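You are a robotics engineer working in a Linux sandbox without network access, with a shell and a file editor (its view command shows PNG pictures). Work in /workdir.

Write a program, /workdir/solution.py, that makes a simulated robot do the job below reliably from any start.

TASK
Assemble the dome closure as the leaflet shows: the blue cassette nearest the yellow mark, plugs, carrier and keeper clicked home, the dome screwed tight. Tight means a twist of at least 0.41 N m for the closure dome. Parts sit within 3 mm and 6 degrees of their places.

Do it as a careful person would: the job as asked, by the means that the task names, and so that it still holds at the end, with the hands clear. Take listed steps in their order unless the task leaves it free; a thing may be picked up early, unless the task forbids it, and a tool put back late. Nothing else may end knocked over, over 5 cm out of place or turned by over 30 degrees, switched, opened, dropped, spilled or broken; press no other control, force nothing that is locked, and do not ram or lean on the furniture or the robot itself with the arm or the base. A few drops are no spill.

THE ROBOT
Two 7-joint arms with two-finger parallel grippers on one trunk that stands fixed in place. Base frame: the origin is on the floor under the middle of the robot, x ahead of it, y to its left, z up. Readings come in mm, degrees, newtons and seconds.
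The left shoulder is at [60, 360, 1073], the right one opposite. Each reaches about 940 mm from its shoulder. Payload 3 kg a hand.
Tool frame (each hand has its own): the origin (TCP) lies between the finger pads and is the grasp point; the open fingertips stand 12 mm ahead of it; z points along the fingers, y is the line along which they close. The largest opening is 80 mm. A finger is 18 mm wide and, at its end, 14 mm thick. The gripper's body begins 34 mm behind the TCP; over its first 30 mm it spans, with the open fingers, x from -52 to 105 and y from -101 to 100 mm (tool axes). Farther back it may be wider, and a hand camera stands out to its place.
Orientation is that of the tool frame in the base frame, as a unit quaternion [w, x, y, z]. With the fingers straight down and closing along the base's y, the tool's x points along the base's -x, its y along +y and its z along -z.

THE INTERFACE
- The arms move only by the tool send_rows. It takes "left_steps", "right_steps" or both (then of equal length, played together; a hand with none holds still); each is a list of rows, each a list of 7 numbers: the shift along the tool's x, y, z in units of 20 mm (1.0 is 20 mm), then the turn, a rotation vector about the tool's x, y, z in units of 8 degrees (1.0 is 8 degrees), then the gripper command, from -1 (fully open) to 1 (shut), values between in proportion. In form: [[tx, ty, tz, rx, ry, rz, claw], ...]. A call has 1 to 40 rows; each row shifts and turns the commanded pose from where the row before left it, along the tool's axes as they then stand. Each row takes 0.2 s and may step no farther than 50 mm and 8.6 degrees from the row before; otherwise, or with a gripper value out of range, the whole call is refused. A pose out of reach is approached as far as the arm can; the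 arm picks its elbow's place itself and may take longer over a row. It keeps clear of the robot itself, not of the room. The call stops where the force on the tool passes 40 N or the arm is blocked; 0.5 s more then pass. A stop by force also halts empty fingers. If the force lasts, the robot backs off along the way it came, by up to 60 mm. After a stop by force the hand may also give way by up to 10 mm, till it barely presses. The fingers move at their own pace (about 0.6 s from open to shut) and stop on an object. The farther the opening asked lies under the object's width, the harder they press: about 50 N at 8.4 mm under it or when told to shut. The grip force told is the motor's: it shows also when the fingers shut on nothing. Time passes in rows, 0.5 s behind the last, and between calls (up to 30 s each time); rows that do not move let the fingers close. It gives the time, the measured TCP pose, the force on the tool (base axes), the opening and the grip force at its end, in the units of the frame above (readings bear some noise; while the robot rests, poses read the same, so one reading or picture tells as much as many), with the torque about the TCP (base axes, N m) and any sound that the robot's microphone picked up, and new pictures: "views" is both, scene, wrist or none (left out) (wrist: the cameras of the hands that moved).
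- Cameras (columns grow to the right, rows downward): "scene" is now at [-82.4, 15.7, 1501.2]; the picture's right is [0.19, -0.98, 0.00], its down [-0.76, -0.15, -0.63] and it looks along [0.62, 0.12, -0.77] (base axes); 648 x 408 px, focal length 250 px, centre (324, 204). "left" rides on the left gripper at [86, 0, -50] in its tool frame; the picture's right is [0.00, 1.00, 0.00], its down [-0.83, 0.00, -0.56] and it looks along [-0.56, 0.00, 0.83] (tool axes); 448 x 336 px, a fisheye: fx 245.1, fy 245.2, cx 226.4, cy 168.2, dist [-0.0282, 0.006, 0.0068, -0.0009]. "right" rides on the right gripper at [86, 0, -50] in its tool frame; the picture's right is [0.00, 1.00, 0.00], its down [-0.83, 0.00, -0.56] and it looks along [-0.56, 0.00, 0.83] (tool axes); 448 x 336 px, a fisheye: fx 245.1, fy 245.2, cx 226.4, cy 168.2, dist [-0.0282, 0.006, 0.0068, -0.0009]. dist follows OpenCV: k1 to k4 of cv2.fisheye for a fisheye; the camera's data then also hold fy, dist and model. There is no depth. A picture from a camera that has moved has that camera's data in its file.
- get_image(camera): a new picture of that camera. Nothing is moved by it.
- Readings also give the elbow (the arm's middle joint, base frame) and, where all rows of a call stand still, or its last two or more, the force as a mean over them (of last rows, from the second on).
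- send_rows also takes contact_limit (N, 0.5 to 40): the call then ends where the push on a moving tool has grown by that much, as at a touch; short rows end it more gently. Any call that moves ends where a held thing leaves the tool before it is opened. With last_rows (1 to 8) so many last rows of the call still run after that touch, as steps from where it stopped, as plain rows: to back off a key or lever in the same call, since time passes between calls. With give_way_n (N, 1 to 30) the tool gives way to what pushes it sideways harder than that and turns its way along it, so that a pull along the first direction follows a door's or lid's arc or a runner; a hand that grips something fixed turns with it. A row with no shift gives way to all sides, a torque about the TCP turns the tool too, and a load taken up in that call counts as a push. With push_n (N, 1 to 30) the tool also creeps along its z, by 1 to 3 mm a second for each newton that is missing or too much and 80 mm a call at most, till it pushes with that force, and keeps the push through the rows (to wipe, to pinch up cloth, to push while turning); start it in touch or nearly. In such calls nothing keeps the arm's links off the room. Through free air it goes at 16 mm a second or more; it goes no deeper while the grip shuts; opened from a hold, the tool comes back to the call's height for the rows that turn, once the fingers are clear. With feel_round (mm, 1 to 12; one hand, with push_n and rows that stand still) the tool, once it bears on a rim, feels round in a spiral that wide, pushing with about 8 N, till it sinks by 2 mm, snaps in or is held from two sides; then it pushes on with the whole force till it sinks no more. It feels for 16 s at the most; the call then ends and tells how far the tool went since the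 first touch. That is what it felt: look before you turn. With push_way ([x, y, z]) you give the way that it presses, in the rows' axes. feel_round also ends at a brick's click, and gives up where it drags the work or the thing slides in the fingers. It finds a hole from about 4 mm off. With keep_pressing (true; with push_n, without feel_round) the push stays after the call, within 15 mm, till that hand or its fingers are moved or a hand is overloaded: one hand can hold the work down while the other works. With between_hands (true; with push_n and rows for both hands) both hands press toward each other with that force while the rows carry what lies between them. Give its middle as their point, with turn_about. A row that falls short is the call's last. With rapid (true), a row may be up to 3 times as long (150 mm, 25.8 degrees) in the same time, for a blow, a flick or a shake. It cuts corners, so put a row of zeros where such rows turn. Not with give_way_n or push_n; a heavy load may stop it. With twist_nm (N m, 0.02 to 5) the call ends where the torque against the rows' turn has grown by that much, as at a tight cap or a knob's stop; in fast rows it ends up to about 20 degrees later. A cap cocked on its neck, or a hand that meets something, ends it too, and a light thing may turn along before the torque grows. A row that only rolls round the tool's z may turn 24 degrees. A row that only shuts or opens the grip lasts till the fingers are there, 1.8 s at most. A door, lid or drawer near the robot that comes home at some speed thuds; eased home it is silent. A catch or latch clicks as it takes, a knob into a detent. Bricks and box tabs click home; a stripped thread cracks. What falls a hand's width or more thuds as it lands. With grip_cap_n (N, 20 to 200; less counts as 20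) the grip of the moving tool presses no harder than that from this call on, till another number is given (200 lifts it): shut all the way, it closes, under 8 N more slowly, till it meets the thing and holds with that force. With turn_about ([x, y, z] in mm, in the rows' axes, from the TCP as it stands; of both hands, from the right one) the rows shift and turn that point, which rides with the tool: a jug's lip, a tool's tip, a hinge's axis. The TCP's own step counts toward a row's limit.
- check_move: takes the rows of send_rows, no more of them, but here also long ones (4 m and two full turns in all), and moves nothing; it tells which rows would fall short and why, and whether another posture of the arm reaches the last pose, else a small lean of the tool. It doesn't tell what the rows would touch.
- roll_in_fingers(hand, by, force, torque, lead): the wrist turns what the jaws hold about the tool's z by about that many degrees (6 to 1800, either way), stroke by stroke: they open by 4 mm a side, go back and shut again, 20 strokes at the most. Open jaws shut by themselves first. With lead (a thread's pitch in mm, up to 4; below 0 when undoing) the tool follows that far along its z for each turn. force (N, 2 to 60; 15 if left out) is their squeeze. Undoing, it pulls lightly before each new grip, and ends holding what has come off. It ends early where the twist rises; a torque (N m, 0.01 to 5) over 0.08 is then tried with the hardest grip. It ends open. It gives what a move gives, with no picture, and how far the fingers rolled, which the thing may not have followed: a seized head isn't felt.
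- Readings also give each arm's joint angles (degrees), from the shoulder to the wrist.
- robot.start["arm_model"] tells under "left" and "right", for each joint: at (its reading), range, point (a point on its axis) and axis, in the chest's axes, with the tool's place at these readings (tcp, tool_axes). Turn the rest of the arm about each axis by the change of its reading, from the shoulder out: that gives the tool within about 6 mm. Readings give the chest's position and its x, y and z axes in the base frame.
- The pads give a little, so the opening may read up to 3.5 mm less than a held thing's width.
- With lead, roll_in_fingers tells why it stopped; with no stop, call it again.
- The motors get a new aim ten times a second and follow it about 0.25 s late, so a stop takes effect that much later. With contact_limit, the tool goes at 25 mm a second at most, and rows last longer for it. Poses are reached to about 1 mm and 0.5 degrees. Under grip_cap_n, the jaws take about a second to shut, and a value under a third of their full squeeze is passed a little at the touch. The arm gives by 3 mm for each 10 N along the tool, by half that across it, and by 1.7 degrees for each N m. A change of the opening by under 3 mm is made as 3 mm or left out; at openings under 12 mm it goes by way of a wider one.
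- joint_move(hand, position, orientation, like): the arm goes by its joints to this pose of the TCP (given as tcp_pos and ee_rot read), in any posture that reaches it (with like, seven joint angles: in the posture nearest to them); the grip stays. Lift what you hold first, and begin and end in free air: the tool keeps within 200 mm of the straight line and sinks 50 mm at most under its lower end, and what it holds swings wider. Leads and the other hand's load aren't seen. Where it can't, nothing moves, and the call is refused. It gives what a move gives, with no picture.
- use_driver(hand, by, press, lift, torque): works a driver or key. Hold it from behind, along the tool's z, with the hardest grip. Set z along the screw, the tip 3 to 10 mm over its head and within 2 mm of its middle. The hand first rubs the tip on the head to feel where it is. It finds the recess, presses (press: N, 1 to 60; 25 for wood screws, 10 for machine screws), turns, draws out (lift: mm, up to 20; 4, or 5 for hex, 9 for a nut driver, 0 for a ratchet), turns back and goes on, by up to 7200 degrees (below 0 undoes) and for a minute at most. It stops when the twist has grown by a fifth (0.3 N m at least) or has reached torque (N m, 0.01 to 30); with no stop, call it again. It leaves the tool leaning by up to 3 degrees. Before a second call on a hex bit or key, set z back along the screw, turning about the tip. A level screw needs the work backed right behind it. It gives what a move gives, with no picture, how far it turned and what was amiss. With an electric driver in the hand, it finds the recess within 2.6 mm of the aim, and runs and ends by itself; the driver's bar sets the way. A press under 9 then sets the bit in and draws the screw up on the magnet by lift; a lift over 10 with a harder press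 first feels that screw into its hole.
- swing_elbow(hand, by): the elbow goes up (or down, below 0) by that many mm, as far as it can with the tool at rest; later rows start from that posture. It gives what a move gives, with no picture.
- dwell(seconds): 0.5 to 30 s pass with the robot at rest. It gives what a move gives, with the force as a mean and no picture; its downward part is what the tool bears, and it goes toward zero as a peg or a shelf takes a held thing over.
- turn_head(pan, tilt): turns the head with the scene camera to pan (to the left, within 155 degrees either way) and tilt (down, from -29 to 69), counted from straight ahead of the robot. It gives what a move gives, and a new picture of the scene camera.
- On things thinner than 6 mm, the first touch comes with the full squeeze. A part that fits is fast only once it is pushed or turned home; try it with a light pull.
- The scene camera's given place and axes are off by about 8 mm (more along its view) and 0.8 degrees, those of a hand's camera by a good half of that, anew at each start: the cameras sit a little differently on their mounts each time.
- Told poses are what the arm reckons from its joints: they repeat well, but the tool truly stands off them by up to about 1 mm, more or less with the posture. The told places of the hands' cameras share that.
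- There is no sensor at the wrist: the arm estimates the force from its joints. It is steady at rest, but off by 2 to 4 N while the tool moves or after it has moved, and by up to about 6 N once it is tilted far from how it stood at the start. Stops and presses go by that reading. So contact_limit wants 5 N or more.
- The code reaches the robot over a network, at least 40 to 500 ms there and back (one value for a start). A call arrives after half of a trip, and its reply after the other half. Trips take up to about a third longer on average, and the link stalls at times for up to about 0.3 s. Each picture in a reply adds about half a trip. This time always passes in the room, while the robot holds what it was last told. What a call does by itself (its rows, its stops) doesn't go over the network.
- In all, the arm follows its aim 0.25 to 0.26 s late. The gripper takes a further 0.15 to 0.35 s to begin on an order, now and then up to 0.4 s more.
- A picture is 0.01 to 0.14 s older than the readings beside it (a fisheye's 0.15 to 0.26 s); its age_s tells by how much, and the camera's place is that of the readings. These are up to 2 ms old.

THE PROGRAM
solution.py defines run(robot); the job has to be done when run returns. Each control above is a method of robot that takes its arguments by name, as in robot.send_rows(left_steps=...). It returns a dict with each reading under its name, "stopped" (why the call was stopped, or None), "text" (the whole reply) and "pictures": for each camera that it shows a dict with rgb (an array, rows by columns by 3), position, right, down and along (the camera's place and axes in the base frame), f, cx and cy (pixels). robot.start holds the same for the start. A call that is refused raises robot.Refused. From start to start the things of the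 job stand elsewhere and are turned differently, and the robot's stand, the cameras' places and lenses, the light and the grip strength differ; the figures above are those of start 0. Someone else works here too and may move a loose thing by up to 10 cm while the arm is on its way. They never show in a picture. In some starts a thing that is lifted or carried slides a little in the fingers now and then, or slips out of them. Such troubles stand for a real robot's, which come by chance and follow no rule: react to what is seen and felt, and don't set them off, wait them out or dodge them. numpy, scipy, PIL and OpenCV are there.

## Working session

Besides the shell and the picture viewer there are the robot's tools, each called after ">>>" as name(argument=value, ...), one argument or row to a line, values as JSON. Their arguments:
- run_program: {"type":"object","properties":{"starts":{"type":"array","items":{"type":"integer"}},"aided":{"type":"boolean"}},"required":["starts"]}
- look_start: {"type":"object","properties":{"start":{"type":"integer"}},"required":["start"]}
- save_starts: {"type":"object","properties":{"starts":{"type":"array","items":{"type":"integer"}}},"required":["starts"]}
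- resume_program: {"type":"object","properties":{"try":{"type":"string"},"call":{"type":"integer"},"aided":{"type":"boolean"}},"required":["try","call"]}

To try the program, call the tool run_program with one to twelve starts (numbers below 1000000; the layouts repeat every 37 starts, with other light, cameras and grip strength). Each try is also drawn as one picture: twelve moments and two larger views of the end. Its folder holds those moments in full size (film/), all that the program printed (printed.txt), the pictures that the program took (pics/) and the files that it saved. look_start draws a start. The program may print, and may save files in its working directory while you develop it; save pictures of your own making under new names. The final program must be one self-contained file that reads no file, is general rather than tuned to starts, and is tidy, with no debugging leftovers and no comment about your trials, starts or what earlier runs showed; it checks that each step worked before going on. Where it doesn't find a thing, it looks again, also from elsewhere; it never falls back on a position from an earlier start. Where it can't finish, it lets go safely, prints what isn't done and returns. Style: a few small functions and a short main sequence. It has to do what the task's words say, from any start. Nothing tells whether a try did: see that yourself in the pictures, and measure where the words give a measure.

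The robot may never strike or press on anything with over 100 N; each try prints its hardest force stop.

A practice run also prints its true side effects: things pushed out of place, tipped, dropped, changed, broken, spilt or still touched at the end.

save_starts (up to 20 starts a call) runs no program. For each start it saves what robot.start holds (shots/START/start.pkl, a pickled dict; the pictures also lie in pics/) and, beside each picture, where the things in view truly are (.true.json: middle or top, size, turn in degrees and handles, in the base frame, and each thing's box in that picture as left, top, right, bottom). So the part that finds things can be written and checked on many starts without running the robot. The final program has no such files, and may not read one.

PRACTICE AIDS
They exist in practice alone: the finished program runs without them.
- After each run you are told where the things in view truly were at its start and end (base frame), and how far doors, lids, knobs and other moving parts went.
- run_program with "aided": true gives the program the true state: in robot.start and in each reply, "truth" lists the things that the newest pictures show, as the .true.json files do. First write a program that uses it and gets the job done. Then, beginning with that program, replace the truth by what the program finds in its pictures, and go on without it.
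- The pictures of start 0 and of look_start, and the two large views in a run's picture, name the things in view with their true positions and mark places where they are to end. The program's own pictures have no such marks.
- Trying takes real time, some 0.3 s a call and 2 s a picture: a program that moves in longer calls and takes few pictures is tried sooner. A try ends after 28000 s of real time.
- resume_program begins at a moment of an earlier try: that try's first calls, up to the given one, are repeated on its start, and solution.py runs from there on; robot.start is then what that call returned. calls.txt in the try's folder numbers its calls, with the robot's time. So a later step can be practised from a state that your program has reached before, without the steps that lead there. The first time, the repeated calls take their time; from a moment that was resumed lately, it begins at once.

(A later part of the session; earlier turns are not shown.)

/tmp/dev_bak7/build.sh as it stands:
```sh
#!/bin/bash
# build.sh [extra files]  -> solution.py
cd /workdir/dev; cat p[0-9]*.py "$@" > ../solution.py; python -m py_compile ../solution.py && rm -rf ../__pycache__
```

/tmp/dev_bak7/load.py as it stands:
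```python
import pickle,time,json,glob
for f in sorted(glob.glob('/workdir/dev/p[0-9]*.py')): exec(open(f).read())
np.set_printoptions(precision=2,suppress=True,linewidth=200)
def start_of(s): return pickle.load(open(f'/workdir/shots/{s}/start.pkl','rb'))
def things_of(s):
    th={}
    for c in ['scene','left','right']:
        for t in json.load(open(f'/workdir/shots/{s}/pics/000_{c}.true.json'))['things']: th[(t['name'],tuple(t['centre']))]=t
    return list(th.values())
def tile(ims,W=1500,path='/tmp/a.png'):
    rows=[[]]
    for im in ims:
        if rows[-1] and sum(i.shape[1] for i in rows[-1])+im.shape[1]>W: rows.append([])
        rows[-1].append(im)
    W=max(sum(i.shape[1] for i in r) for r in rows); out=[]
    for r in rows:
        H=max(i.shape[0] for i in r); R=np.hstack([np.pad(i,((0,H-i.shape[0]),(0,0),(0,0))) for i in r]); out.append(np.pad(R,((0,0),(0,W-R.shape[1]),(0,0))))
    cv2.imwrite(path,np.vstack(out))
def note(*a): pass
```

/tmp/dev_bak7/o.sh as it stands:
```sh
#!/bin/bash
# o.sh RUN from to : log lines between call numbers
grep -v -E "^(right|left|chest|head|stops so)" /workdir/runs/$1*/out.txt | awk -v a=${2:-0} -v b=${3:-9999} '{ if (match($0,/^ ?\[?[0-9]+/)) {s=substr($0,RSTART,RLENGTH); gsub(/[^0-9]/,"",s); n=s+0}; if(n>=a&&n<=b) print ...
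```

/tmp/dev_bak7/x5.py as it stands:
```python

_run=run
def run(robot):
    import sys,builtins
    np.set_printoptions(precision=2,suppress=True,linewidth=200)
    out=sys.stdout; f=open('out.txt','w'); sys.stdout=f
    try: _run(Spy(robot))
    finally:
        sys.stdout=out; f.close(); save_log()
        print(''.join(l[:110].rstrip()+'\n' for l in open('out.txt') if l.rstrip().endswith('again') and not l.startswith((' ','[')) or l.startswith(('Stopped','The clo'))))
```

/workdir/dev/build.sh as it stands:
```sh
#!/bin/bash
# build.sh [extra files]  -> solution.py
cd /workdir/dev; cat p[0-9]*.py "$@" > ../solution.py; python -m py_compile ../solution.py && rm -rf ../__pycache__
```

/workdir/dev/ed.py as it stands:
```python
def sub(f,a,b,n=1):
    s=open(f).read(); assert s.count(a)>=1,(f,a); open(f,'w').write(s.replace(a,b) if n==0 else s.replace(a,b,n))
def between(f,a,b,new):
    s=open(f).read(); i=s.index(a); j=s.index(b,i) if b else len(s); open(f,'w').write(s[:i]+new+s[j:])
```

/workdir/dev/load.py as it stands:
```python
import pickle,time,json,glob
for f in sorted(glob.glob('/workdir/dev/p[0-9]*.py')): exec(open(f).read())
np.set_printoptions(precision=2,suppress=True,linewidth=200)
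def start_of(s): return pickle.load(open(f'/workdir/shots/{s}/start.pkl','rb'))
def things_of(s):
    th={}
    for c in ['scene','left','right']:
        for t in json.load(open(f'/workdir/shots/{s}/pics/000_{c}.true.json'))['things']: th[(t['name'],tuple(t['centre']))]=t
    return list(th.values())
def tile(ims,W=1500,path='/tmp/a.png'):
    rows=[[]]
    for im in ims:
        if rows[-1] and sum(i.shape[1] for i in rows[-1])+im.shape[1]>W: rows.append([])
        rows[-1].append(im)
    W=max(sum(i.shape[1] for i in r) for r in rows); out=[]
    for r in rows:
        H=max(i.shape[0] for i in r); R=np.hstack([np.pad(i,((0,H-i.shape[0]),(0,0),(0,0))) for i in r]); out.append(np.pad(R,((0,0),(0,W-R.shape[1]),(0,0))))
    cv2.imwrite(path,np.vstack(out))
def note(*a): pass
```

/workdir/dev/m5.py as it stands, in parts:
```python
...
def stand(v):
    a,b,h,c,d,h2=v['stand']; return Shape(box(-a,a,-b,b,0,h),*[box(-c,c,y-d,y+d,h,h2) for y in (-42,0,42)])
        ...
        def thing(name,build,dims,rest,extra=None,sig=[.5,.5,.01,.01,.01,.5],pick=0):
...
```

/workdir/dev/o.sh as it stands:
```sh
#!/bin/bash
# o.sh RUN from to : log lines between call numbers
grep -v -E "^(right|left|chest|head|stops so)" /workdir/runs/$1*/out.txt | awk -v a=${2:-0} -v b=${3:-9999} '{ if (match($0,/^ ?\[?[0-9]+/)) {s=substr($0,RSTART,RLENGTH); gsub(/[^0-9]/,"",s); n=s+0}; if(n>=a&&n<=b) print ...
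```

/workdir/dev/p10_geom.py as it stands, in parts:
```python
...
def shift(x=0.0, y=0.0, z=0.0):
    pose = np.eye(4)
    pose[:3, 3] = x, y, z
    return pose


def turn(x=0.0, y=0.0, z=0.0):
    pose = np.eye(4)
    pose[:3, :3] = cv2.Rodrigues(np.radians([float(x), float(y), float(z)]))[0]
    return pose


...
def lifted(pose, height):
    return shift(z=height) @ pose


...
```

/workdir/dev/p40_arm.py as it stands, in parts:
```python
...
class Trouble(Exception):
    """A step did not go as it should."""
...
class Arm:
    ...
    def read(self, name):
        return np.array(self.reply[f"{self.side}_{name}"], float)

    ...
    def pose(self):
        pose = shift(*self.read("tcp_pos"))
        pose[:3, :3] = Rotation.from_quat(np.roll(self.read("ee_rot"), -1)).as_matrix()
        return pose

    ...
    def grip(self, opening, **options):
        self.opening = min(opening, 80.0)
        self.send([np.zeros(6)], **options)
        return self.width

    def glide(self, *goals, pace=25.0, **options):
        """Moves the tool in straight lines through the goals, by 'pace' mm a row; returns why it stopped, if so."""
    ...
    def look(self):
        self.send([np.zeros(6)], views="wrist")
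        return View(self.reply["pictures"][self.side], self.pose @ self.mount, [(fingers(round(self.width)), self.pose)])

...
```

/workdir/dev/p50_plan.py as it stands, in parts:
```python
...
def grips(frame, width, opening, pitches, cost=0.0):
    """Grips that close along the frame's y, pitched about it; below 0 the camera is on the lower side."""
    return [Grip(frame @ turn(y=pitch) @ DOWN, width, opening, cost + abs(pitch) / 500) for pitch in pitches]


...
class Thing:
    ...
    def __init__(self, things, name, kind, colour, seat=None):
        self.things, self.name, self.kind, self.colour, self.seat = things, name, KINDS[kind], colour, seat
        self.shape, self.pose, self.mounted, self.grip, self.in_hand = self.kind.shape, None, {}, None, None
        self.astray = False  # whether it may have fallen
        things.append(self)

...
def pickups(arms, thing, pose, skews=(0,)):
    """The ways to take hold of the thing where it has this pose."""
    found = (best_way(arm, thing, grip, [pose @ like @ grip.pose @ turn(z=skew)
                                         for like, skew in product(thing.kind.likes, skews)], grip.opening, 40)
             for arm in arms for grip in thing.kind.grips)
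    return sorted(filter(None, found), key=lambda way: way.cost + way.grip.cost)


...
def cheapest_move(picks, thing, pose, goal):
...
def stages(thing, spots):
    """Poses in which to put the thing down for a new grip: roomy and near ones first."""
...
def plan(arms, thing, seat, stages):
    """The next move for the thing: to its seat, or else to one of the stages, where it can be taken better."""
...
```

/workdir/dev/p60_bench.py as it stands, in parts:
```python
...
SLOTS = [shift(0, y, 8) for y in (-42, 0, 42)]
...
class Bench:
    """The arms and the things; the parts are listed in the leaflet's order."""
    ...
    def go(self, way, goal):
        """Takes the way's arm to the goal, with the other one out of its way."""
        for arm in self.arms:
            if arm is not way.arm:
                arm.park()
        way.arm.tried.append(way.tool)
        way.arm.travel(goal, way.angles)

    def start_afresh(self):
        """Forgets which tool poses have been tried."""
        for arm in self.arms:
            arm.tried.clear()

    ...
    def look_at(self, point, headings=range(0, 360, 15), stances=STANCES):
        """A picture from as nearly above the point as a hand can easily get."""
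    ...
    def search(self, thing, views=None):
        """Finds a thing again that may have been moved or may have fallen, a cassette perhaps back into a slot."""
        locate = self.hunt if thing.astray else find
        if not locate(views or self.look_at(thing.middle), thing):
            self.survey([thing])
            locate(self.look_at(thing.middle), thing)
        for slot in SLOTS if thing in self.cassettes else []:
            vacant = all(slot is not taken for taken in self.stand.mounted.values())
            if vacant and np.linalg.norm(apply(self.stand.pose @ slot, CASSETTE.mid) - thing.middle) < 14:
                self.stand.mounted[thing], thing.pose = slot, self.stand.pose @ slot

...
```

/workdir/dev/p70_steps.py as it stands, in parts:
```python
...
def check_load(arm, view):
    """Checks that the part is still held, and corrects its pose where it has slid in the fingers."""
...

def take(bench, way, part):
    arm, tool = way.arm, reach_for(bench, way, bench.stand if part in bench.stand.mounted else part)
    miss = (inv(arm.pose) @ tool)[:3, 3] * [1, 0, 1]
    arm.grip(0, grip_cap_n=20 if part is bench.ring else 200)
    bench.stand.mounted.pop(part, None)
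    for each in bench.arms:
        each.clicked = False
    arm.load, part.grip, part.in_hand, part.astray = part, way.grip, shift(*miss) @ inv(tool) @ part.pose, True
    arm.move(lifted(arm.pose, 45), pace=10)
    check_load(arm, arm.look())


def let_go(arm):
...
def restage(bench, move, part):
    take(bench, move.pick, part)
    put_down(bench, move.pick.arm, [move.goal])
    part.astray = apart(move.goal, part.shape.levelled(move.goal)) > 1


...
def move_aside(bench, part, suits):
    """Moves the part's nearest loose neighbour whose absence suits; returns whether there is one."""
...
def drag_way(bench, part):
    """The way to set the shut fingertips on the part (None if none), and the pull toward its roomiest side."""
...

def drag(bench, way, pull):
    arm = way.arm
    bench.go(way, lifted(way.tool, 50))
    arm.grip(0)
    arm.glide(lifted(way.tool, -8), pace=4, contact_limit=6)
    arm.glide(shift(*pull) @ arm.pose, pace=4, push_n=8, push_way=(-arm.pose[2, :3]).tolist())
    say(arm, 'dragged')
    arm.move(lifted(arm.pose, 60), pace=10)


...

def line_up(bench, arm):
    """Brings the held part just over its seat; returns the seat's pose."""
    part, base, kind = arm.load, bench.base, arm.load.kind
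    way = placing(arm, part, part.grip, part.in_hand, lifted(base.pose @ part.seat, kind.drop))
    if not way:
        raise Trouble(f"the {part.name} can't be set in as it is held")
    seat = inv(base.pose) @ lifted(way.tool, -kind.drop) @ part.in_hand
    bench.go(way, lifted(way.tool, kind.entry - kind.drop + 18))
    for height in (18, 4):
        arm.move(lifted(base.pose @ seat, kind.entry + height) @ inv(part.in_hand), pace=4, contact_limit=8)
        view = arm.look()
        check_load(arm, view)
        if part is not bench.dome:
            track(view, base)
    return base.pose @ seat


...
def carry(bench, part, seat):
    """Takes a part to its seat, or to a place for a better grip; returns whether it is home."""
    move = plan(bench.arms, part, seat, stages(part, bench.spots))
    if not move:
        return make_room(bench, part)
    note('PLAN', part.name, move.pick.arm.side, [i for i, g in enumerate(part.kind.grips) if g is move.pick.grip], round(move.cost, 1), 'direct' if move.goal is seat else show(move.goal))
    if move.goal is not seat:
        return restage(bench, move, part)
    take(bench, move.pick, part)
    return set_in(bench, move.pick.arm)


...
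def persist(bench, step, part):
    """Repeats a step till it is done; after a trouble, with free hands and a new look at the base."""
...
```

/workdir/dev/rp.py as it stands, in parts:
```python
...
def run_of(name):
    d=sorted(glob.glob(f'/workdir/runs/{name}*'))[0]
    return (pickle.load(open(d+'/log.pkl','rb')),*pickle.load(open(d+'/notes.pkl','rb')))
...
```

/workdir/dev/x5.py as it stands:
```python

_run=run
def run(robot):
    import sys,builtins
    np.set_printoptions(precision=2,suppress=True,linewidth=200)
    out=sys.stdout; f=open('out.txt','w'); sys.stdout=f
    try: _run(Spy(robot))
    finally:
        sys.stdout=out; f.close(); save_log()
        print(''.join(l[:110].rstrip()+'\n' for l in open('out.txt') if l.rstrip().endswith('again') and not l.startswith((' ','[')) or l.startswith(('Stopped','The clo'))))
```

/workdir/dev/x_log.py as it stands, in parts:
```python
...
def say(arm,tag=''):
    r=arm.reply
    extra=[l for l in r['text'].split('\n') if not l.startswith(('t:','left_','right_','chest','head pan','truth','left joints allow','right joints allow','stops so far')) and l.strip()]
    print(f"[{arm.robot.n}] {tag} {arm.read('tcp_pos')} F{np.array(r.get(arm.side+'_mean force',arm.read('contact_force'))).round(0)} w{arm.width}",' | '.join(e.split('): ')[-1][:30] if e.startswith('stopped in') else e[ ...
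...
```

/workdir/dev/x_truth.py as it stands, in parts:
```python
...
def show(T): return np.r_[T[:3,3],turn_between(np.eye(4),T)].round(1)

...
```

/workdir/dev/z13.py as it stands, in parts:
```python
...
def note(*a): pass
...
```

```bash
cd /workdir/dev; python - <<'E'
from ed import *
between('p70_steps.py','def drag(bench','def line_up(','''def drag(bench, part):
    """Drags the part along under the fingertips; returns whether there is a way to."""
    way, pull = drag_way(bench, part)
    note('DRAG', part.name, pull, bool(way))
    if way:
        arm, part.astray, part.misses = way.arm, True, 0
        bench.go(way, lifted(way.tool, 50))
        arm.grip(0)
        arm.glide(lifted(way.tool, -8), pace=4, contact_limit=6)
        arm.glide(shift(*pull) @ arm.pose, pace=4, push_n=8, push_way=(-arm.pose[2, :3]).tolist())
        say(arm, 'dragged')
        arm.move(lifted(arm.pose, 60), pace=10)
    return bool(way)


def make_room(bench, part):
    """Moves aside what keeps the hands from the part, or else drags the part out, or else makes room for that."""
    if not (move_aside(bench, part, lambda: pickups(bench.arms, part, part.pose)) or drag(bench, part) or
            move_aside(bench, part, lambda: drag_way(bench, part)[0])):
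        raise Trouble(f"no way to take the {part.name}")


''')
sub('p70_steps.py','''def take(bench, way, part):
''','''def take(bench, way, part):
    part.misses += 1
''')
sub('p70_steps.py','''    arm.move(lifted(arm.pose, 45), pace=10)
    check_load(arm, arm.look())
''','''    arm.move(lifted(arm.pose, 45), pace=10)
    check_load(arm, arm.look())
    part.misses = 0
''')
sub('p70_steps.py','''    move = plan(bench.arms, part, seat, stages(part, bench.spots))
''','''    if part.misses > 3 and part not in bench.stand.mounted and drag(bench, part):
        return False
    move = plan(bench.arms, part, seat, stages(part, bench.spots))
''')
sub('p50_plan.py','''        self.astray = False  # whether it may have fallen
''','''        self.astray, self.misses = False, 0  # whether it may have fallen; how often in a row a hand has failed to take it
''')
E
cat mkres.py x_res.py x_chaos.py; sed -n 668,675p ../runs/043_start138/calls.txt | cut -c1-150
```

```text
# mkres.py START -> x_res.py with arm model and first truth embedded (dev only)
exec(open('/workdir/dev/load.py').read())
import sys
s=int(sys.argv[1]); st=start_of(s)
open('x_res.py','w').write(f"\nMODEL={st['arm_model']!r}\nCHEST={st['chest position']!r}\nTRUTH={things_of(s)!r}\n")

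MODEL={'left': {'at': [8.32, -8.28, 6.35, 132.3, 1.09, 55.91, 14.0], 'range': [[-164.0, 164.0], [-99.0, 99.0], [-164.0, 164.0], [6.0, 174.0], [-164.0, 164.0], [-33.0, 179.0], [-209.0, 119.0]], 'point': [[60.0, 360.0, 0.0], [60.0, 360.0, 0.0], [15.0, 366.6, 312.7], [94.0, 345.8, 324.5], [447.1, 256.2, 177.7], [447.1, 256.2, 177.7], [532.5, 234.9, 70.7]], 'axis': [[0.0, 0.0, -1.0], [0.1448, 0.9895, 0.0], [0.1424, -0.0208, -0.9896], [0.2522, 0.9675, 0.0159], [-0.8038, 0.2003, 0.5602], [0.2419, 0.9703, 0.0001], [-0.0003, -0.0001, 1.0]], 'slides': [False, False, False, False, False, False, False], 'tcp': [532.5, 234.9, -29.3], 'tool_axes': [[-1.0, 0.0, -0.0003], [0.0, 1.0, 0.0001], [0.0003, 0.0001, -1.0]]}, 'right': {'at': [13.26, -0.17, 6.33, 127.91, -0.01, 52.22, 19.51], 'range': [[-164.0, 164.0], [-99.0, 99.0], [-164.0, 164.0], [6.0, 174.0], [-164.0, 164.0], [-33.0, 179.0], [-209.0, 119.0]], 'point': [[60.0, -360.0, 0.0], [60.0, -360.0, 0.0], [59.1, -360.2, 316.0], [136.8, -332.6, 316.2], [470.5, -213.9, 146.5], [470.5, -213.9, 146.5], [553.5, -184.4, 39.5]], 'axis': [[0.0, 0.0, 1.0], [-0.2293, 0.9734, 0.0], [-0.0029, -0.0007, 1.0], [-0.3352, 0.9422, -0.0003], [0.7452, 0.2649, -0.612], [-0.3352, 0.9421, -0.0004], [0.0008, -0.0001, -1.0]], 'slides': [False, False, False, False, False, False, False], 'tcp': [553.6, -184.4, -60.5], 'tool_axes': [[-1.0, -0.0014, -0.0008], [-0.0014, 1.0, -0.0001], [0.0008, -0.0001, -1.0]]}}
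CHEST=[-0.0, -0.0, 1072.9]
TRUTH=[{'name': 'closure base', 'centre': [707.0, 33.0, 766.0], 'size': [186.0, 106.0, 52.0], 'yaw': 158.0, 'tilt': 0, 'foot_top_z': [740.0, 792.0], 'box': [314, 129, 384, 224]}, {'name': 'blue splice cassette', 'centre': [599.0, 190.0, 788.0], 'size': [49.0, 6.0, 80.0], 'yaw': -16.0, 'tilt': 0, 'foot_top_z': [748.0, 828.0], 'box': [437, 130, 463, 165]}, {'name': 'orange splice cassette', 'centre': [611.0, 230.0, 788.0], 'size': [49.0, 6.0, 80.0], 'yaw': -16.0, 'tilt': 0, 'foot_top_z': [748.0, 828.0], 'box': [448, 139, 471, 170]}, {'name': 'green splice cassette', 'centre': [588.0, 149.0, 788.0], 'size': [49.0, 6.0, 80.0], 'yaw': -16.0, 'tilt': 0, 'foot_top_z': [748.0, 828.0], 'box': [411, 111, 453, 159]}, {'name': 'sealing ring', 'centre': [640.0, -151.0, 744.0], 'size': [98.0, 98.0, 8.0], 'yaw': 116.0, 'tilt': 0, 'foot_top_z': [740.0, 748.0], 'box': [212, 111, 279, 172]}, {'name': 'port plug', 'centre': [485.0, -7.0, 748.0], 'size': [16.0, 16.0, 22.0], 'yaw': 71.0, 'tilt': 90, 'foot_top_z': [740.0, 756.0], 'box': [343, 36, 363, 54]}, {'name': 'port plug', 'centre': [582.0, -33.0, 748.0], 'size': [16.0, 16.0, 22.0], 'yaw': -162.0, 'tilt': 90, 'foot_top_z': [740.0, 756.0], 'box': [322, 101, 334, 120]}, {'name': 'cassette carrier', 'centre': [529.0, -89.0, 755.0], 'size': [58.0, 30.0, 68.0], 'yaw': -1.0, 'tilt': 90, 'foot_top_z': [740.0, 770.0], 'box': [265, 46, 332, 99]}, {'name': 'cassette keeper', 'centre': [787.0, -152.0, 747.0], 'size': [56.0, 31.0, 14.0], 'yaw': 35.0, 'tilt': 0, 'foot_top_z': [740.0, 754.0], 'box': [225, 201, 257, 230]}, {'name': 'closure dome', 'centre': [908.0, -93.0, 787.0], 'size': [94.0, 94.0, 144.0], 'yaw': 58.0, 'tilt': 90, 'foot_top_z': [733.0, 841.0], 'box': [230, 238, 302, 303]}, {'name': 'slotted stand', 'centre':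 [599.0, 190.0, 753.0], 'size': [72.0, 128.0, 26.0], 'yaw': -16.0, 'tilt': 0, 'foot_top_z': [740.0, 766.0], 'box': [394, 95, 453, 153]}, {'name': 'leaflet', 'centre': [876.0, 242.0, 873.0], 'size': [420.0, 193.0, 265.0], 'yaw': -53.0, 'tilt': 0, 'foot_top_z': [740.0, 1005.0], 'box': [313, 166, 500, 362]}]

# dev only: let parts fall now and then, to practise picking them up again
import random
CHAOS=dict(left={}, rng=None, fuse=None)
_order=Arm.order
def order(self,control,**k):
    if CHAOS['rng'] is None: CHAOS['rng']=random.Random(int(sum(self.robot.start['left_tcp_pos'])*10))
    rng=CHAOS['rng']; part=self.load
    if part is None or self.opening!=0: CHAOS['fuse']=None
    elif CHAOS['fuse'] is None:
        p=0.9 if 'cassette' in part.name else 0.5
        CHAOS['fuse']=rng.choice([0,1,2,3,3,3,4,4]) if CHAOS['left'].setdefault(part.name,1) and rng.random()<p else 99
    elif CHAOS['fuse']<50: CHAOS['fuse']-=1
    if 'views' not in k and part is not None and CHAOS['fuse'] is not None and CHAOS['fuse']<=0 and (self.pose[2,3]-CHAOS.get('z',0))>20:
        CHAOS['left'][part.name]=0; CHAOS['fuse']=99
        if 'position' in k:
            a=self.pose; t=rng.uniform(.1,.9); g=shift(*(np.array(k['position'])-a[:3,3])*t)@a
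            self.glide(g)
        w=self.width; claw=1-(w+8)/40
        _order(self,self.robot.send_rows,**{self.side+'_steps':[[0]*6+[claw]]*3})
        note('CHAOS',part.name,show(part.pose))
        raise Trouble('dropped on purpose')
    if 'grip_cap_n' in k: CHAOS['z']=self.pose[2,3]
    return _order(self,control,**k)
Arm.order=order
_persist=persist
def persist(bench,step,part):
    try: _persist(bench,step,part)
    except Trouble as e:
        tr=[(t['name'],t['centre'],t['tilt']) for _,_,r in LOG[-200:] for t in (r.get('truth') or []) if part.name.split()[-1 if 'plug' in part.name else 0] in t['name']]
        raise Trouble(f'{part.name} FAILED {tr[-1:]}')
668 1130.5 s joint_move
669 1132.3 s joint_move
670 1133.2 s send_rows
671 1134.1 s send_rows
672 1135.0 s send_rows
673 1158.2 s send_rows
674 1159.9 s joint_move
675 1161.7 s joint_move
```

```bash
cd /workdir/dev; cat x6.py | cut -c1-220; cat x_truth.py | head -20 | cut -c1-200; cat mksv.py | cut -c1-200 | head
```

```text
def run(robot):
    import time
    np.set_printoptions(precision=1,suppress=True,linewidth=200)
    b=Bench(Spy(robot)); a=b.arms[1]; a.park(); b.arms[0].park()
    T=turn(y=-45)@DOWN
    for goal in (shift(710,-40,830)@T, shift(592,152,900)@turn(z=119)@turn(y=45)@DOWN@turn(z=0), shift(592,152,900)@turn(z=-61)@turn(y=45)@DOWN, shift(710,-40,830)@turn(z=180)@turn(y=45)@DOWN, a.home):
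        ang,st=a.chain.postures(goal[None]); goal=lifted(goal,100) if goal is not a.home else goal; ang,st=a.chain.postures(goal[None])
        if not np.isfinite(st[0]): print('unreachable'); continue
        n=len(LOG); t0=time.time()
        try: a.travel(goal)
        except Trouble as e: print(e)
        print('planned',np.degrees(ang[0]).round(),'real s',round(time.time()-t0,1))
        for i in range(n,len(LOG)):
            nm,k,r=LOG[i]; print('  ',nm[:5],round(r['t']-LOG[i-1][2]['t'],1),np.int32(r['right_joint angles']),np.int32(np.subtract(r['right_joint angles'],k['like'])) if 'like' in k else '',(np.subtract(r['right_tcp_po
    print([l for l in LOG[-2][2]['text'].split('\n') if not l.startswith(('left','right_','truth'))])

# dev only: truth -> poses
def truth_pose(t):
    n=t['name']; c=np.array(t['centre'],float); Y=turn(z=t['yaw']); lying=t['tilt']>45
    if n=='closure base': return 'base',shift(c[0],c[1],TABLE)@Y
    if n=='slotted stand': return 'stand',shift(c[0],c[1],TABLE)@Y
    if n=='leaflet': return 'leaflet',shift(c[0],c[1],TABLE)@Y@shift(y=-97)@turn(x=-29.5)
    if n=='sealing ring': return 'ring',shift(*c)@Y@shift(z=-4)
    if n=='port plug': return 'plug',(shift(c[0],c[1],TABLE+7.9)@Y@turn(y=-90) if lying else shift(*c)@Y)@shift(z=-10.7)
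    if n=='cassette carrier': return 'carrier',shift(*c)@Y@(turn(x=90) if lying else np.eye(4))@shift(z=-34)
    if n=='cassette keeper': return 'keeper',shift(*c)@Y@shift(z=-7)
    if n=='closure dome': return 'dome',shift(*c)@Y@(turn(x=-90) if lying else np.eye(4))@shift(z=-72)
    if 'splice' in n: return n.split()[0],shift(*c)@Y@shift(z=-40)
    return None,None
def things_from(truth):
    out={}; things=[]
    for t in truth:
        n,p=truth_pose(t)
        if n is None: continue
        kind='cassette' if n in('green','blue','orange') else n
# collect first surveys of all logged runs
exec(open('/workdir/dev/rp.py').read())
out={}
for f in sorted(glob.glob('/workdir/runs/*/notes.pkl')):
    name=f.split('/')[-2]
    try:
        L,start,N=run_of(name); n0=N[0][1]['n']
        first=[s for r,s in N if not isinstance(r,str) and r[1]=='found'][0]
        b=bench_from(start,first)
        calls=[i+1 for i,(n,k,r) in enumerate(L[:first['n']]) if r.get('pictures')][-4:]
```

```bash
cd /workdir/dev; export OMP_NUM_THREADS=1 OPENBLAS_NUM_THREADS=1; cat > mkr2.py <<'E'
# mkr2.py RUN call part [last part] -> x_r2.py : resume from a snapshot (dev only)
exec(open('/workdir/dev/rp.py').read())
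import base64
L,start,N=run_of(sys.argv[1]); c=int(sys.argv[2]); s=[s for _,s in N if s['n']<=c][-1]
for side,a in zip(('left','right'),s['arms']): a[3].clear()
blob=base64.b64encode(pickle.dumps((s,start['arm_model'],start['chest position']))).decode()
open('x_r2.py','w').write(f'''
import base64
SNAP,MODEL,CHEST=pickle.loads(base64.b64decode({blob!r}))
def run(robot):
    robot.start.update({{'arm_model':MODEL,'chest position':CHEST}})
    b=Bench(robot); T={{t.name:t for t in b.things}}; b.spots=SNAP['spots']
    for n,(pose,m,ih,g) in SNAP['things'].items():
        t=T[n]; t.pose=pose; t.mounted={{T[k]:o for k,o in m.items()}}; t.in_hand=ih; t.grip=t.kind.grips[g[0]] if g else None
    for a,(mount,op,load,reply) in zip(b.arms,SNAP['arms']): a.mount=mount; a.opening=op; a.load=T.get(load)
    first,last=T[{sys.argv[3]!r}],T[{sys.argv[-1]!r}]; first.astray=True
    try:
        for part in b.parts[b.parts.index(first):b.parts.index(last)+1]: persist(b,advance,part)
        if last is b.dome: persist(b,screw,b.dome)
        print("The closure part done")
    except Trouble as e: print('Stopped',e)
''')
E
python mkr2.py 043_start138 672 "blue cassette" && ./build.sh x_truth.py x_log.py x_r2.py x5.py
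```

```text
(no output)
```

>>> resume_program(
  try="043_start138",
  call=672,
  aided=true,
)

```text
start 138: the program ran to its end; ended at 2432 s after 735 calls; force stops 0; side effects: dc blue is still touched; picture: runs/044_start138/film.png
truly, at the start (base frame, mm): closure base middle [586.0, 55.0, 766.0], turned -21.0 degrees; blue splice cassette middle [668.0, 218.0, 788.0], turned -85.0 degrees; orange splice cassette middle [710.0, 222.0, 788.0], turned -85.0 degrees; green splice cassette middle [626.0, 215.0, 788.0], turned -85.0 degrees; sealing ring middle [554.0, -182.0, 744.0], turned 23.0 degrees; port plug middle [735.0, -6.0, 748.0], turned 2.0 degrees; port plug middle [740.0, 33.0, 748.0], turned 122.0 degrees; cassette carrier middle [411.0, -34.0, 755.0], turned -97.0 degrees; cassette keeper middle [400.0, -149.0, 747.0], turned -48.0 degrees; closure dome middle [712.0, -194.0, 787.0], turned -1.0 degrees; slotted stand middle [668.0, 218.0, 753.0], turned -85.0 degrees
truly, at the end (base frame, mm): closure base middle [586.0, 54.0, 766.0], turned -21.0 degrees; blue splice cassette middle [669.0, 209.0, 786.0], turned -83.0 degrees; orange splice cassette middle [586.0, 54.0, 834.0], turned -21.0 degrees; green splice cassette middle [589.0, 62.0, 834.0], turned -21.0 degrees; sealing ring middle [586.0, 54.0, 768.0], turned 24.0 degrees; port plug middle [575.0, 27.0, 795.0], turned 36.0 degrees; port plug middle [596.0, 81.0, 795.0], turned -111.0 degrees; cassette carrier middle [586.0, 54.0, 818.0], turned 159.0 degrees; cassette keeper middle [400.0, -149.0, 747.0], turned -48.0 degrees; closure dome middle [712.0, -194.0, 787.0], turned -1.0 degrees; slotted stand middle [668.0, 219.0, 753.0], turned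 -85.0 degrees; leaflet middle [921.0, 59.0, 873.0], turned -75.0 degrees
blue cassette: stopped in row 6 (left hand): the force on the tool changed by as much as was asked; the comman
blue cassette: stopped in row 6 (left hand): the force on the tool changed by as much as was asked; the comman
blue cassette: stopped in row 5 (left hand): the force on the tool changed by as much as was asked; the comman
blue cassette: stopped in row 5 (left hand): the force on the tool changed by as much as was asked; the comman
blue cassette: stopped in row 6 (left hand): the force on the tool changed by as much as was asked; the comman
blue cassette: the blue cassette isn't held as it should be; trying again
blue cassette: stopped in row 6 (left hand): the force on the tool changed by as much as was asked; the comman
blue cassette: the blue cassette isn't held as it should be; trying again
blue cassette: the blue cassette isn't held as it should be; trying again
blue cassette: the blue cassette isn't held as it should be; trying again
blue cassette: stopped in row 5 (left hand): the force on the tool changed by as much as was asked; the comman
blue cassette: stopped in row 6 (left hand): the force on the tool changed by as much as was asked; the comman
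blue cassette: the blue cassette isn't held as it should be; trying again
blue cassette: the blue cassette isn't held as it should be; trying again
blue cassette: stopped in row 6 (left hand): the force on the tool changed by as much as was asked; the comman
Stopped the blue cassette keeps failing
```

```bash
cd /workdir/dev; export OMP_NUM_THREADS=1 OPENBLAS_NUM_THREADS=1; ./o.sh 044_start138 | grep -E "blue|DRAG|dragged|TROUBLE" | grep -v -E "loose" | cut -c1-130 | head -70
```

```text
 5 PLAN blue cassette left [1] 0.7 direct
blue cassette: stopped in row 6 (left hand): touch by as much as was asked; the commanded pose now lies on the row's line, as far 
[13] TROUBLE [674.7 218.8 833.9] F[-0. -2. 1.] w64.2 touch 
[13] TROUBLE [300. -659.1 1130.1] F[2. -1. -3.] w60.1 
 35 PLAN blue cassette left [1] 1.1 direct
blue cassette: stopped in row 6 (left hand): touch by as much as was asked; the commanded pose now lies on the row's line, as far 
[45] TROUBLE [661.6 217.7 832.9] F[-1. -2. 1.] w64.2 touch 
[45] TROUBLE [300. -659.1 1130.1] F[2. -1. -3.] w60.1 
 78 PLAN blue cassette left [1] 1.8 direct
blue cassette: stopped in row 5 (left hand): touch by as much as was asked; the commanded pose now lies on the row's line, as far 
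[87] TROUBLE [674.3 219.3 834.4] F[-0. -1. 1.] w64.2 touch 
[87] TROUBLE [299.4 -660.4 1129.3] F[1. -2. -3.] w80.1 
 109 PLAN blue cassette left [1] 2.2 direct
blue cassette: stopped in row 5 (left hand): touch by as much as was asked; the commanded pose now lies on the row's line, as far 
[120] TROUBLE [662. 217.7 833.6] F[-1. -0. -0.] w64.2 touch 
[120] TROUBLE [299.4 -660.4 1129.3] F[1. -2. -3.] w80.1 
 153 PLAN blue cassette left [1] 2.9 direct
blue cassette: stopped in row 6 (left hand): touch by as much as was asked; the commanded pose now lies on the row's line, as far 
[163] TROUBLE [673.6 218.5 833.3] F[0. -1. 1.] w64.2 touch 
[163] TROUBLE [298.7 -660.3 1130.3] F[1. -1. -3.] w80.1 
 186 PLAN blue cassette right [2] 2.6 [450. -20. 740. 0. 0. 180.]
blue cassette: the blue cassette isn't held as it should be; trying again
[209] TROUBLE [299.7 659.7 1130.1] F[-1. 0. 0.] w80.1 
[209] TROUBLE [679.9 220.3 872.6] F[0. -0. -3.] w0.0 
 264 blue cassette found q0.48 n411 [-53.8 145.3 -50.3 -89.9 3.4 -3.4] E[-15. 156. -43.]
 264 blue cassette fallen c0.42 0/49 q0.70 n417 [670.8 173.8 801.6 -89.9 83.3 59.3] E[-1. 1. -0.]
 264 PLAN blue cassette left [1] 3.3 direct
blue cassette: stopped in row 6 (left hand): touch by as much as was asked; the commanded pose now lies on the row's line, as far 
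[272] TROUBLE [662.7 217.6 833.2] F[-1. 0. 1.] w64.2 touch 
[272] TROUBLE [299.5 -660.1 1129.8] F[2. -1. -3.] w80.1 
 294 PLAN blue cassette right [2] 3.4 [450. -20. 740. -0. -0. -135.]
blue cassette: the blue cassette isn't held as it should be; trying again
[317] TROUBLE [300.8 659.6 1130.1] F[-0. 1. -0.] w80.1 
[317] TROUBLE [680.4 221.9 872.5] F[-1. -1. -5.] w0.0 
 376 blue cassette fallen c0.69 0/48 q0.64 n403 [671.2 174.8 801.3 -90.1 83.2 60. ] E[-1. 2. -0.]
 376 PLAN blue cassette left [2] 3.8 direct
blue cassette: the blue cassette isn't held as it should be; trying again
[390] TROUBLE [680. 220. 873.1] F[1. 1. 0.] w0.0 
[390] TROUBLE [300. -659.6 1130.3] F[2. -1. -3.] w80.1 
 436 blue cassette fallen c0.39 6/48 q0.70 n396 [670.7 174.2 800.7 -89.4 82.3 58.5] E[-1. 2. -1.]
 436 PLAN blue cassette right [2] 4.2 [450. -20. 740. -0. -0. -135.]
blue cassette: the blue cassette isn't held as it should be; trying again
[459] TROUBLE [300.2 660.5 1130. ] F[-1. 0. -1.] w80.1 
[459] TROUBLE [679.9 220.1 873.2] F[-0. -2. -4.] w0.0 
 516 blue cassette found q0.41 n336 [-1.3 9.7 -53.6 -0.1 -0. -0.2] E[-3. 20. -6.]
 516 blue cassette fallen c0.40 12/49 q0.75 n433 [665.4 246.4 771.3 50.2 53.4 -74.3] E[-1. 1. 1.]
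 516 PLAN blue cassette left [1] 4.3 direct
blue cassette: stopped in row 5 (left hand): touch by as much as was asked; the commanded pose now lies on the row's line, as far 
[525] TROUBLE [674.2 219.3 834.1] F[-1. 0. 1.] w64.0 touch 
[525] TROUBLE [299.5 -659.8 1130.2] F[1. -1. -3.] w79.8 
 548 PLAN blue cassette left [1] 4.7 direct
blue cassette: stopped in row 6 (left hand): touch by as much as was asked; the commanded pose now lies on the row's line, as far 
[556] TROUBLE [661.8 217.9 834. ] F[1. -2. 2.] w64.2 touch 
[556] TROUBLE [299.5 -659.8 1130.2] F[1. -1. -3.] w79.8 
 589 PLAN blue cassette right [2] 5.0 [450. -20. 740. -0. -0. -135.]
blue cassette: the blue cassette isn't held as it should be; trying again
[612] TROUBLE [300.6 659.4 1129.8] F[-1. 0. -0.] w80.1 
[612] TROUBLE [680.6 220.1 873.5] F[1. -0. -5.] w0.0 
 664 blue cassette fallen c0.55 36/48 q0.68 n402 [672.1 174.7 801. -90.1 82.4 60.3] E[-0. 2. -0.]
 664 PLAN blue cassette left [2] 5.2 direct
blue cassette: the blue cassette isn't held as it should be; trying again
[678] TROUBLE [679.8 220.4 873.5] F[2. 0. -1.] w0.0 
[678] TROUBLE [300.8 -660.9 1129.3] F[1. 1. -3.] w10.9 
 725 blue cassette fallen c0.40 42/48 q0.60 n427 [672.1 174.9 801. -90.7 82.1 59.8] E[-0. 2. -1.]
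 725 PLAN blue cassette left [1] 5.7 direct
blue cassette: stopped in row 6 (left hand): touch by as much as was asked; the commanded pose now lies on the row's line, as far 
[735] TROUBLE [675.4 219.7 833.8] F[-0. -1. 1.] w64.2 touch 
[735] TROUBLE [300.8 -660.9 1129.3] F[1. 1. -3.] w10.9 
Stopped the blue cassette keeps failing
```

```bash
cd /workdir/dev; export OMP_NUM_THREADS=1 OPENBLAS_NUM_THREADS=1; python - <<'E'
from ed import *
sub('p60_bench.py','''        for slot in SLOTS if thing in self.cassettes else []:
''','''        for slot in SLOTS if thing in self.cassettes and abs(thing.pose[2, 2]) > 0.98 else []:
''')
s=open('mkr2.py').read().replace("first.astray=True","first.astray=True; b.stand.mounted.pop(first,None)")
open('mkr2.py','w').write(s)
E
python mkr2.py 043_start138 672 "blue cassette" && ./build.sh x_truth.py x_log.py x_r2.py x5.py
```

```text
(no output)
```

>>> resume_program(
  try="043_start138",
  call=672,
  aided=true,
)

```text
start 138: the program ran to its end; ended at 1364 s after 112 calls; force stops 0; side effects: none; picture: runs/045_start138/film.png
truly, at the start (base frame, mm): closure base middle [586.0, 55.0, 766.0], turned -21.0 degrees; blue splice cassette middle [668.0, 218.0, 788.0], turned -85.0 degrees; orange splice cassette middle [710.0, 222.0, 788.0], turned -85.0 degrees; green splice cassette middle [626.0, 215.0, 788.0], turned -85.0 degrees; sealing ring middle [554.0, -182.0, 744.0], turned 23.0 degrees; port plug middle [735.0, -6.0, 748.0], turned 2.0 degrees; port plug middle [740.0, 33.0, 748.0], turned 122.0 degrees; cassette carrier middle [411.0, -34.0, 755.0], turned -97.0 degrees; cassette keeper middle [400.0, -149.0, 747.0], turned -48.0 degrees; closure dome middle [712.0, -194.0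, 787.0], turned -1.0 degrees; slotted stand middle [668.0, 218.0, 753.0], turned -85.0 degrees
truly, at the end (base frame, mm): closure base middle [586.0, 54.0, 766.0], turned -21.0 degrees; blue splice cassette middle [583.0, 45.0, 834.0], turned 159.0 degrees; orange splice cassette middle [586.0, 54.0, 834.0], turned -21.0 degrees; green splice cassette middle [589.0, 62.0, 834.0], turned -21.0 degrees; sealing ring middle [586.0, 54.0, 768.0], turned 24.0 degrees; port plug middle [575.0, 27.0, 795.0], turned 36.0 degrees; port plug middle [596.0, 81.0, 795.0], turned -111.0 degrees; cassette carrier middle [586.0, 54.0, 818.0], turned 159.0 degrees; cassette keeper middle [400.0, -149.0, 747.0], turned -48.0 degrees; closure dome middle [712.0, -194.0, 787.0], turned -1.0 degrees; slotted stand middle [668.0, 218.0, 753.0], turned -85.0 degrees; leaflet middle [921.0, 59.0, 873.0], turned -75.0 degrees
The closure part done
```

```bash
cd /workdir/dev; export OMP_NUM_THREADS=1 OPENBLAS_NUM_THREADS=1; python mkr2.py 043_start130 805 keeper dome && ./build.sh x_truth.py x_log.py x_r2.py x5.py
```

```text
(no output)
```

>>> resume_program(
  try="043_start130",
  call=805,
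  aided=true,
)

```text
start 130: the program ran to its end; ended at 17394 s after 3635 calls; force stops 0; side effects: dc base on the floor; dc plug0 on the floor; dc plug1 on the floor; dc seal on the floor; dc frame is still touched; dc orange is still touched; picture: runs/046_start130/film.png
truly, at the start (base frame, mm): closure base middle [543.0, -271.0, 766.0], turned -74.0 degrees; blue splice cassette middle [586.0, -86.0, 788.0], turned -91.0 degrees; orange splice cassette middle [628.0, -87.0, 788.0], turned -91.0 degrees; green splice cassette middle [544.0, -85.0, 788.0], turned -91.0 degrees; sealing ring middle [417.0, -488.0, 744.0], turned 91.0 degrees; port plug middle [286.0, -288.0, 748.0], turned 51.0 degrees; port plug middle [598.0, -413.0, 748.0], turned 95.0 degrees; cassette carrier middle [360.0, -150.0, 755.0], turned -86.0 degrees; cassette keeper middle [304.0, -366.0, 747.0], turned -101.0 degrees; closure dome middle [582.0, -531.0, 787.0], turned 75.0 degrees; slotted stand middle [586.0, -86.0, 753.0], turned -91.0 degrees
truly, at the end (base frame, mm): closure base middle [-205.0, 587.0, 40.0], turned 87.0 degrees; blue splice cassette middle [570.0, -173.0, 743.0], turned 40.0 degrees; orange splice cassette middle [282.0, 659.0, 1119.0], turned 95.0 degrees; green splice cassette middle [273.0, 658.0, 1120.0], turned 95.0 degrees; cassette carrier middle [281.0, 659.0, 1103.0], turned 95.0 degrees; cassette keeper middle [525.0, -276.0, 747.0], turned -83.0 degrees; closure dome middle [582.0, -531.0, 787.0], turned 75.0 degrees; slotted stand middle [586.0, -86.0, 753.0], turned -92.0 degrees; leaflet middle [819.0, -348.0, 873.0], turned -81.0 degrees
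keeper: no way to take the keeper; trying again
keeper: the base isn't found; trying again
keeper: the base isn't found; trying again
keeper: the base isn't found; trying again
keeper: the base isn't found; trying again
keeper: the base isn't found; trying again
keeper: the base isn't found; trying again
keeper: the base isn't found; trying again
keeper: the base isn't found; trying again
keeper: the base isn't found; trying again
keeper: the base isn't found; trying again
keeper: the base isn't found; trying again
keeper: the base isn't found; trying again
keeper: the base isn't found; trying again
keeper: the base isn't found; trying again
Stopped the keeper keeps failing
```

```bash
cd /workdir/dev; export OMP_NUM_THREADS=1 OPENBLAS_NUM_THREADS=1; ./o.sh 046_start130 0 700 170 | grep -v loose | head -90
```

```text
 28 keeper found q0.58 n82 [333.4 -123.5 -15.7 -180. -0.5 -0. ] E[227. -133. -0.]
 28 keeper fallen c0.12 48/49 q0.56 n82 [752.1 -408.1 740.2 0. 0. 99.2] E[227. -132. 0.]
 28 DRAG keeper [10.35 38.64 0. ] False
keeper: no way to take the keeper; trying again
[28] TROUBLE [299.7 660.6 1128.9] F[0. 1. -6.] w17.1 
[28] TROUBLE [545.2 -248.9 940.2] F[-2. 0. 2.] w80.0 
keeper: the base isn't found; trying again
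[264] TROUBLE [300.1 659.8 1129.3] F[0. 3. -6.] w17.1 
[264] TROUBLE [700.3 -209.4 940.1] F[-1. 0. -0.] w80.0 
keeper: the base isn't found; trying again
[516] TROUBLE [503.5 116.8 940. ] F[1. 1. -2.] w17.1 
[516] TROUBLE [299.9 -659.8 1129.9] F[1. 0. 0.] w80.0 
keeper: the base isn't found; trying again
```

View /workdir/runs/046_start130/film.png

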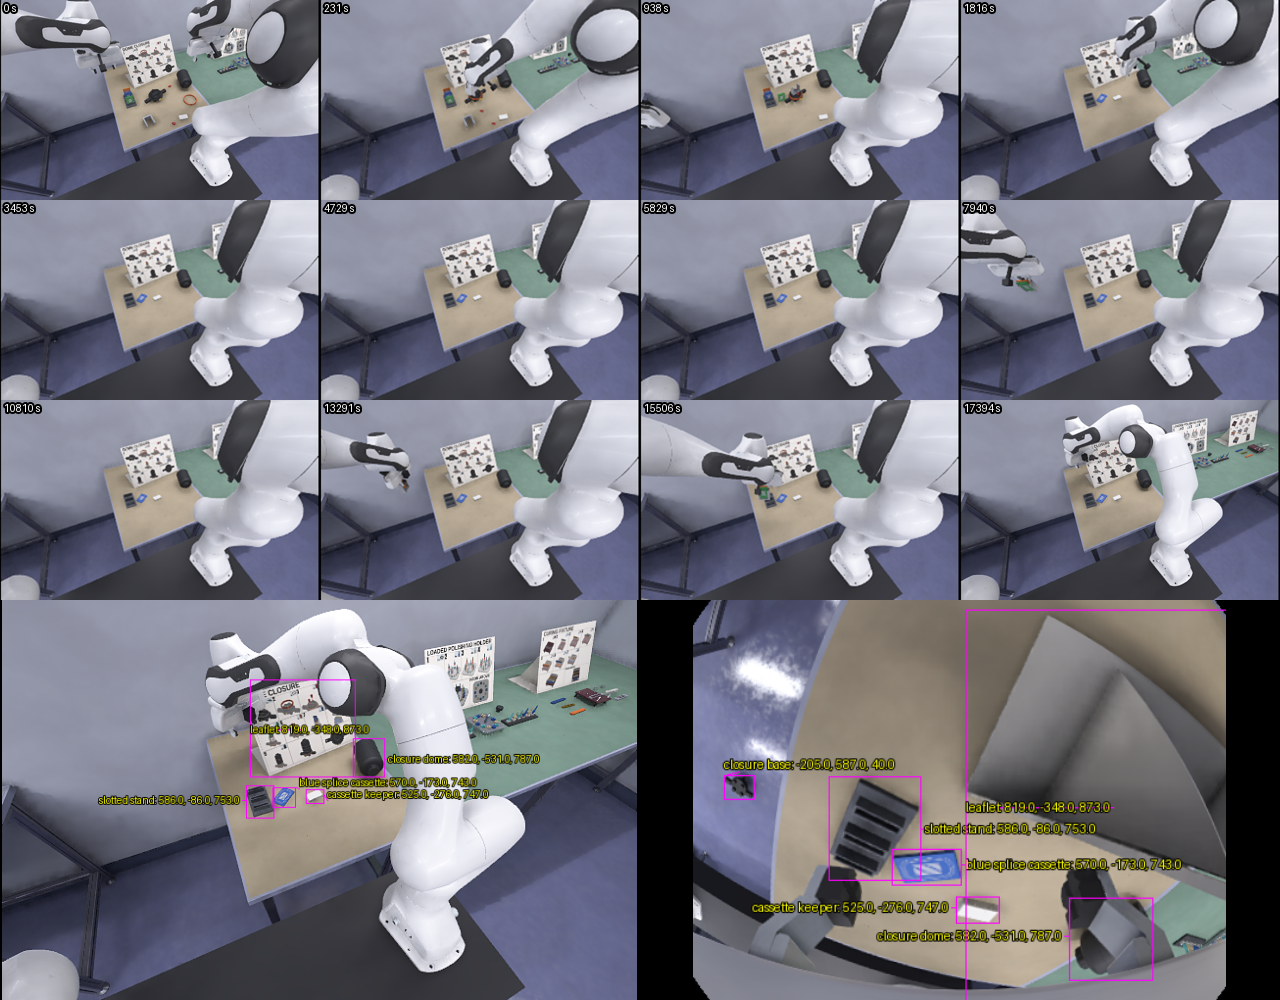

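```bash
cd /workdir/dev; export OMP_NUM_THREADS=1 OPENBLAS_NUM_THREADS=1; cat > z15.py <<'E'
exec(open('/workdir/dev/rp.py').read())
L,start,N=run_of('046_start130'); L0,s0,N0=run_of('043_start130')
f=lambda r:[r['t']]+[r[s+k] for s in('left','right') for k in('_tcp_pos','_width','_grip_force','_contact_force')]
print('resumed start',f(start)); print('original 805 ',f(L0[804][2]))
print([(t['name'],t['centre']) for t in start.get('truth') or []])
print([(t['name'],t['centre']) for t in L0[804][2].get('truth') or []])
for i in range(4): print(L[i][0],f(L[i][2]))
E
python z15.py; diff <(head -805 ../runs/046_start130/calls.txt) <(head -805 ../runs/043_start130/calls.txt) | head -12; sed -n '800,808p' ../runs/046_start130/calls.txt
```

```text
resumed start [1619.6, [299.7, 660.6, 1128.9], 17.1, 0.0, [1.1, 2.0, -4.1], [429.6, -227.0, 940.3], 80.0, 0.1, [-1.2, -2.3, 1.2]]
original 805  [1370.5, [299.7, 660.5, 1130.0], 79.6, 0.1, [0.2, 0.2, -1.9], [429.6, -227.0, 940.1], 79.6, 0.1, [-1.7, -1.9, -2.1]]
[('closure base', [293.0, 660.0, 1046.0]), ('blue splice cassette', [570.0, -173.0, 743.0]), ('orange splice cassette', [285.0, 660.0, 1114.0]), ('green splice cassette', [276.0, 660.0, 1113.0]), ('sealing ring', [293.0, 659.0, 1048.0]), ('port plug', [319.0, 660.0, 1078.0]), ('port plug', [261.0, 660.0, 1072.0]), ('cassette carrier', [287.0, 660.0, 1099.0]), ('cassette keeper', [525.0, -276.0, 747.0]), ('closure dome', [582.0, -531.0, 787.0]), ('slotted stand', [586.0, -86.0, 753.0]), ('leaflet', [819.0, -348.0, 873.0])]
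[('closure base', [543.0, -271.0, 766.0]), ('blue splice cassette', [535.0, -274.0, 834.0]), ('orange splice cassette', [544.0, -272.0, 834.0]), ('green splice cassette', [553.0, -269.0, 834.0]), ('sealing ring', [543.0, -271.0, 768.0]), ('port plug', [515.0, -278.0, 795.0]), ('cassette carrier', [543.0, -271.0, 818.0]), ('cassette keeper', [419.0, -285.0, 747.0]), ('closure dome', [582.0, -531.0, 787.0]), ('slotted stand', [586.0, -86.0, 753.0]), ('leaflet', [819.0, -348.0, 873.0])]
send_rows [1628.7, [299.6, 660.5, 1128.6], 17.1, 0.0, [1.2, 1.9, -8.0], [429.6, -227.0, 940.3], 80.0, 0.0, [-1.3, -1.5, 2.4]]
joint_move [1633.4, [300.1, 660.2, 1128.6], 17.1, 0.1, [-0.5, 1.0, -5.0], [432.8, -245.1, 940.8], 80.0, 0.1, [-1.5, -1.7, -0.2]]
joint_move [1635.6, [300.1, 660.5, 1128.5], 17.1, 0.0, [0.4, 2.0, -6.7], [435.1, -262.2, 940.4], 80.0, 0.0, [-1.6, 0.4, 1.1]]
joint_move [1637.8, [299.8, 660.5, 1128.4], 17.1, 0.2, [0.6, 0.4, -6.4], [438.0, -280.0, 939.9], 80.0, 0.1, [-1.1, -3.2, 1.1]]
556c556
< 556 962.8 s send_rows
---
> 556 962.9 s send_rows
558,561c558,561
< 558 967.4 s send_rows
< 559 968.2 s send_rows
< 560 970.2 s send_rows
< 561 971.1 s send_rows
---
> 558 967.3 s send_rows
> 559 968.1 s send_rows
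800 1594.8 s joint_move
801 1597.1 s joint_move
802 1600.5 s joint_move
803 1605.1 s send_rows
804 1607.8 s send_rows
805 1619.6 s send_rows
806 1628.7 s send_rows
807 1633.4 s joint_move
808 1635.6 s joint_move
```

```bash
cd /workdir/dev; export OMP_NUM_THREADS=1 OPENBLAS_NUM_THREADS=1; cat > x_flip.py <<'E'

# dev only: turn the keeper over before its turn
_advance=advance; FLIP=[]
def advance(bench,part):
    if part is bench.keeper and not FLIP:
        FLIP.append(1); kind=part.kind
        for rest in (shift(z=15.4)@turn(x=90), shift(z=13.7)@turn(x=180)):
            bench.search(part,bench.look_at(part.middle)) if rest[2,2]>-.5 else None
            part.kind=kind._replace(rests=[rest],tips=[]); goals=list(stages(part,bench.spots)); part.kind=kind
            picks=pickups(bench.arms,part,part.pose)
            moves=list(islice(filter(None,(cheapest_move(picks,part,part.pose,g) for g in goals)),8))
            if not moves: note('NOFLIP'); break
            restage(bench,min(moves,key=lambda m:m.cost),part); note('FLIPPED',show(part.pose))
        part.astray=True; bench.start_afresh()
        raise Trouble('turned over on purpose')
    return _advance(bench,part)
E
./build.sh x_truth.py x_log.py x_flip.py x5.py
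```

```text
(no output)
```

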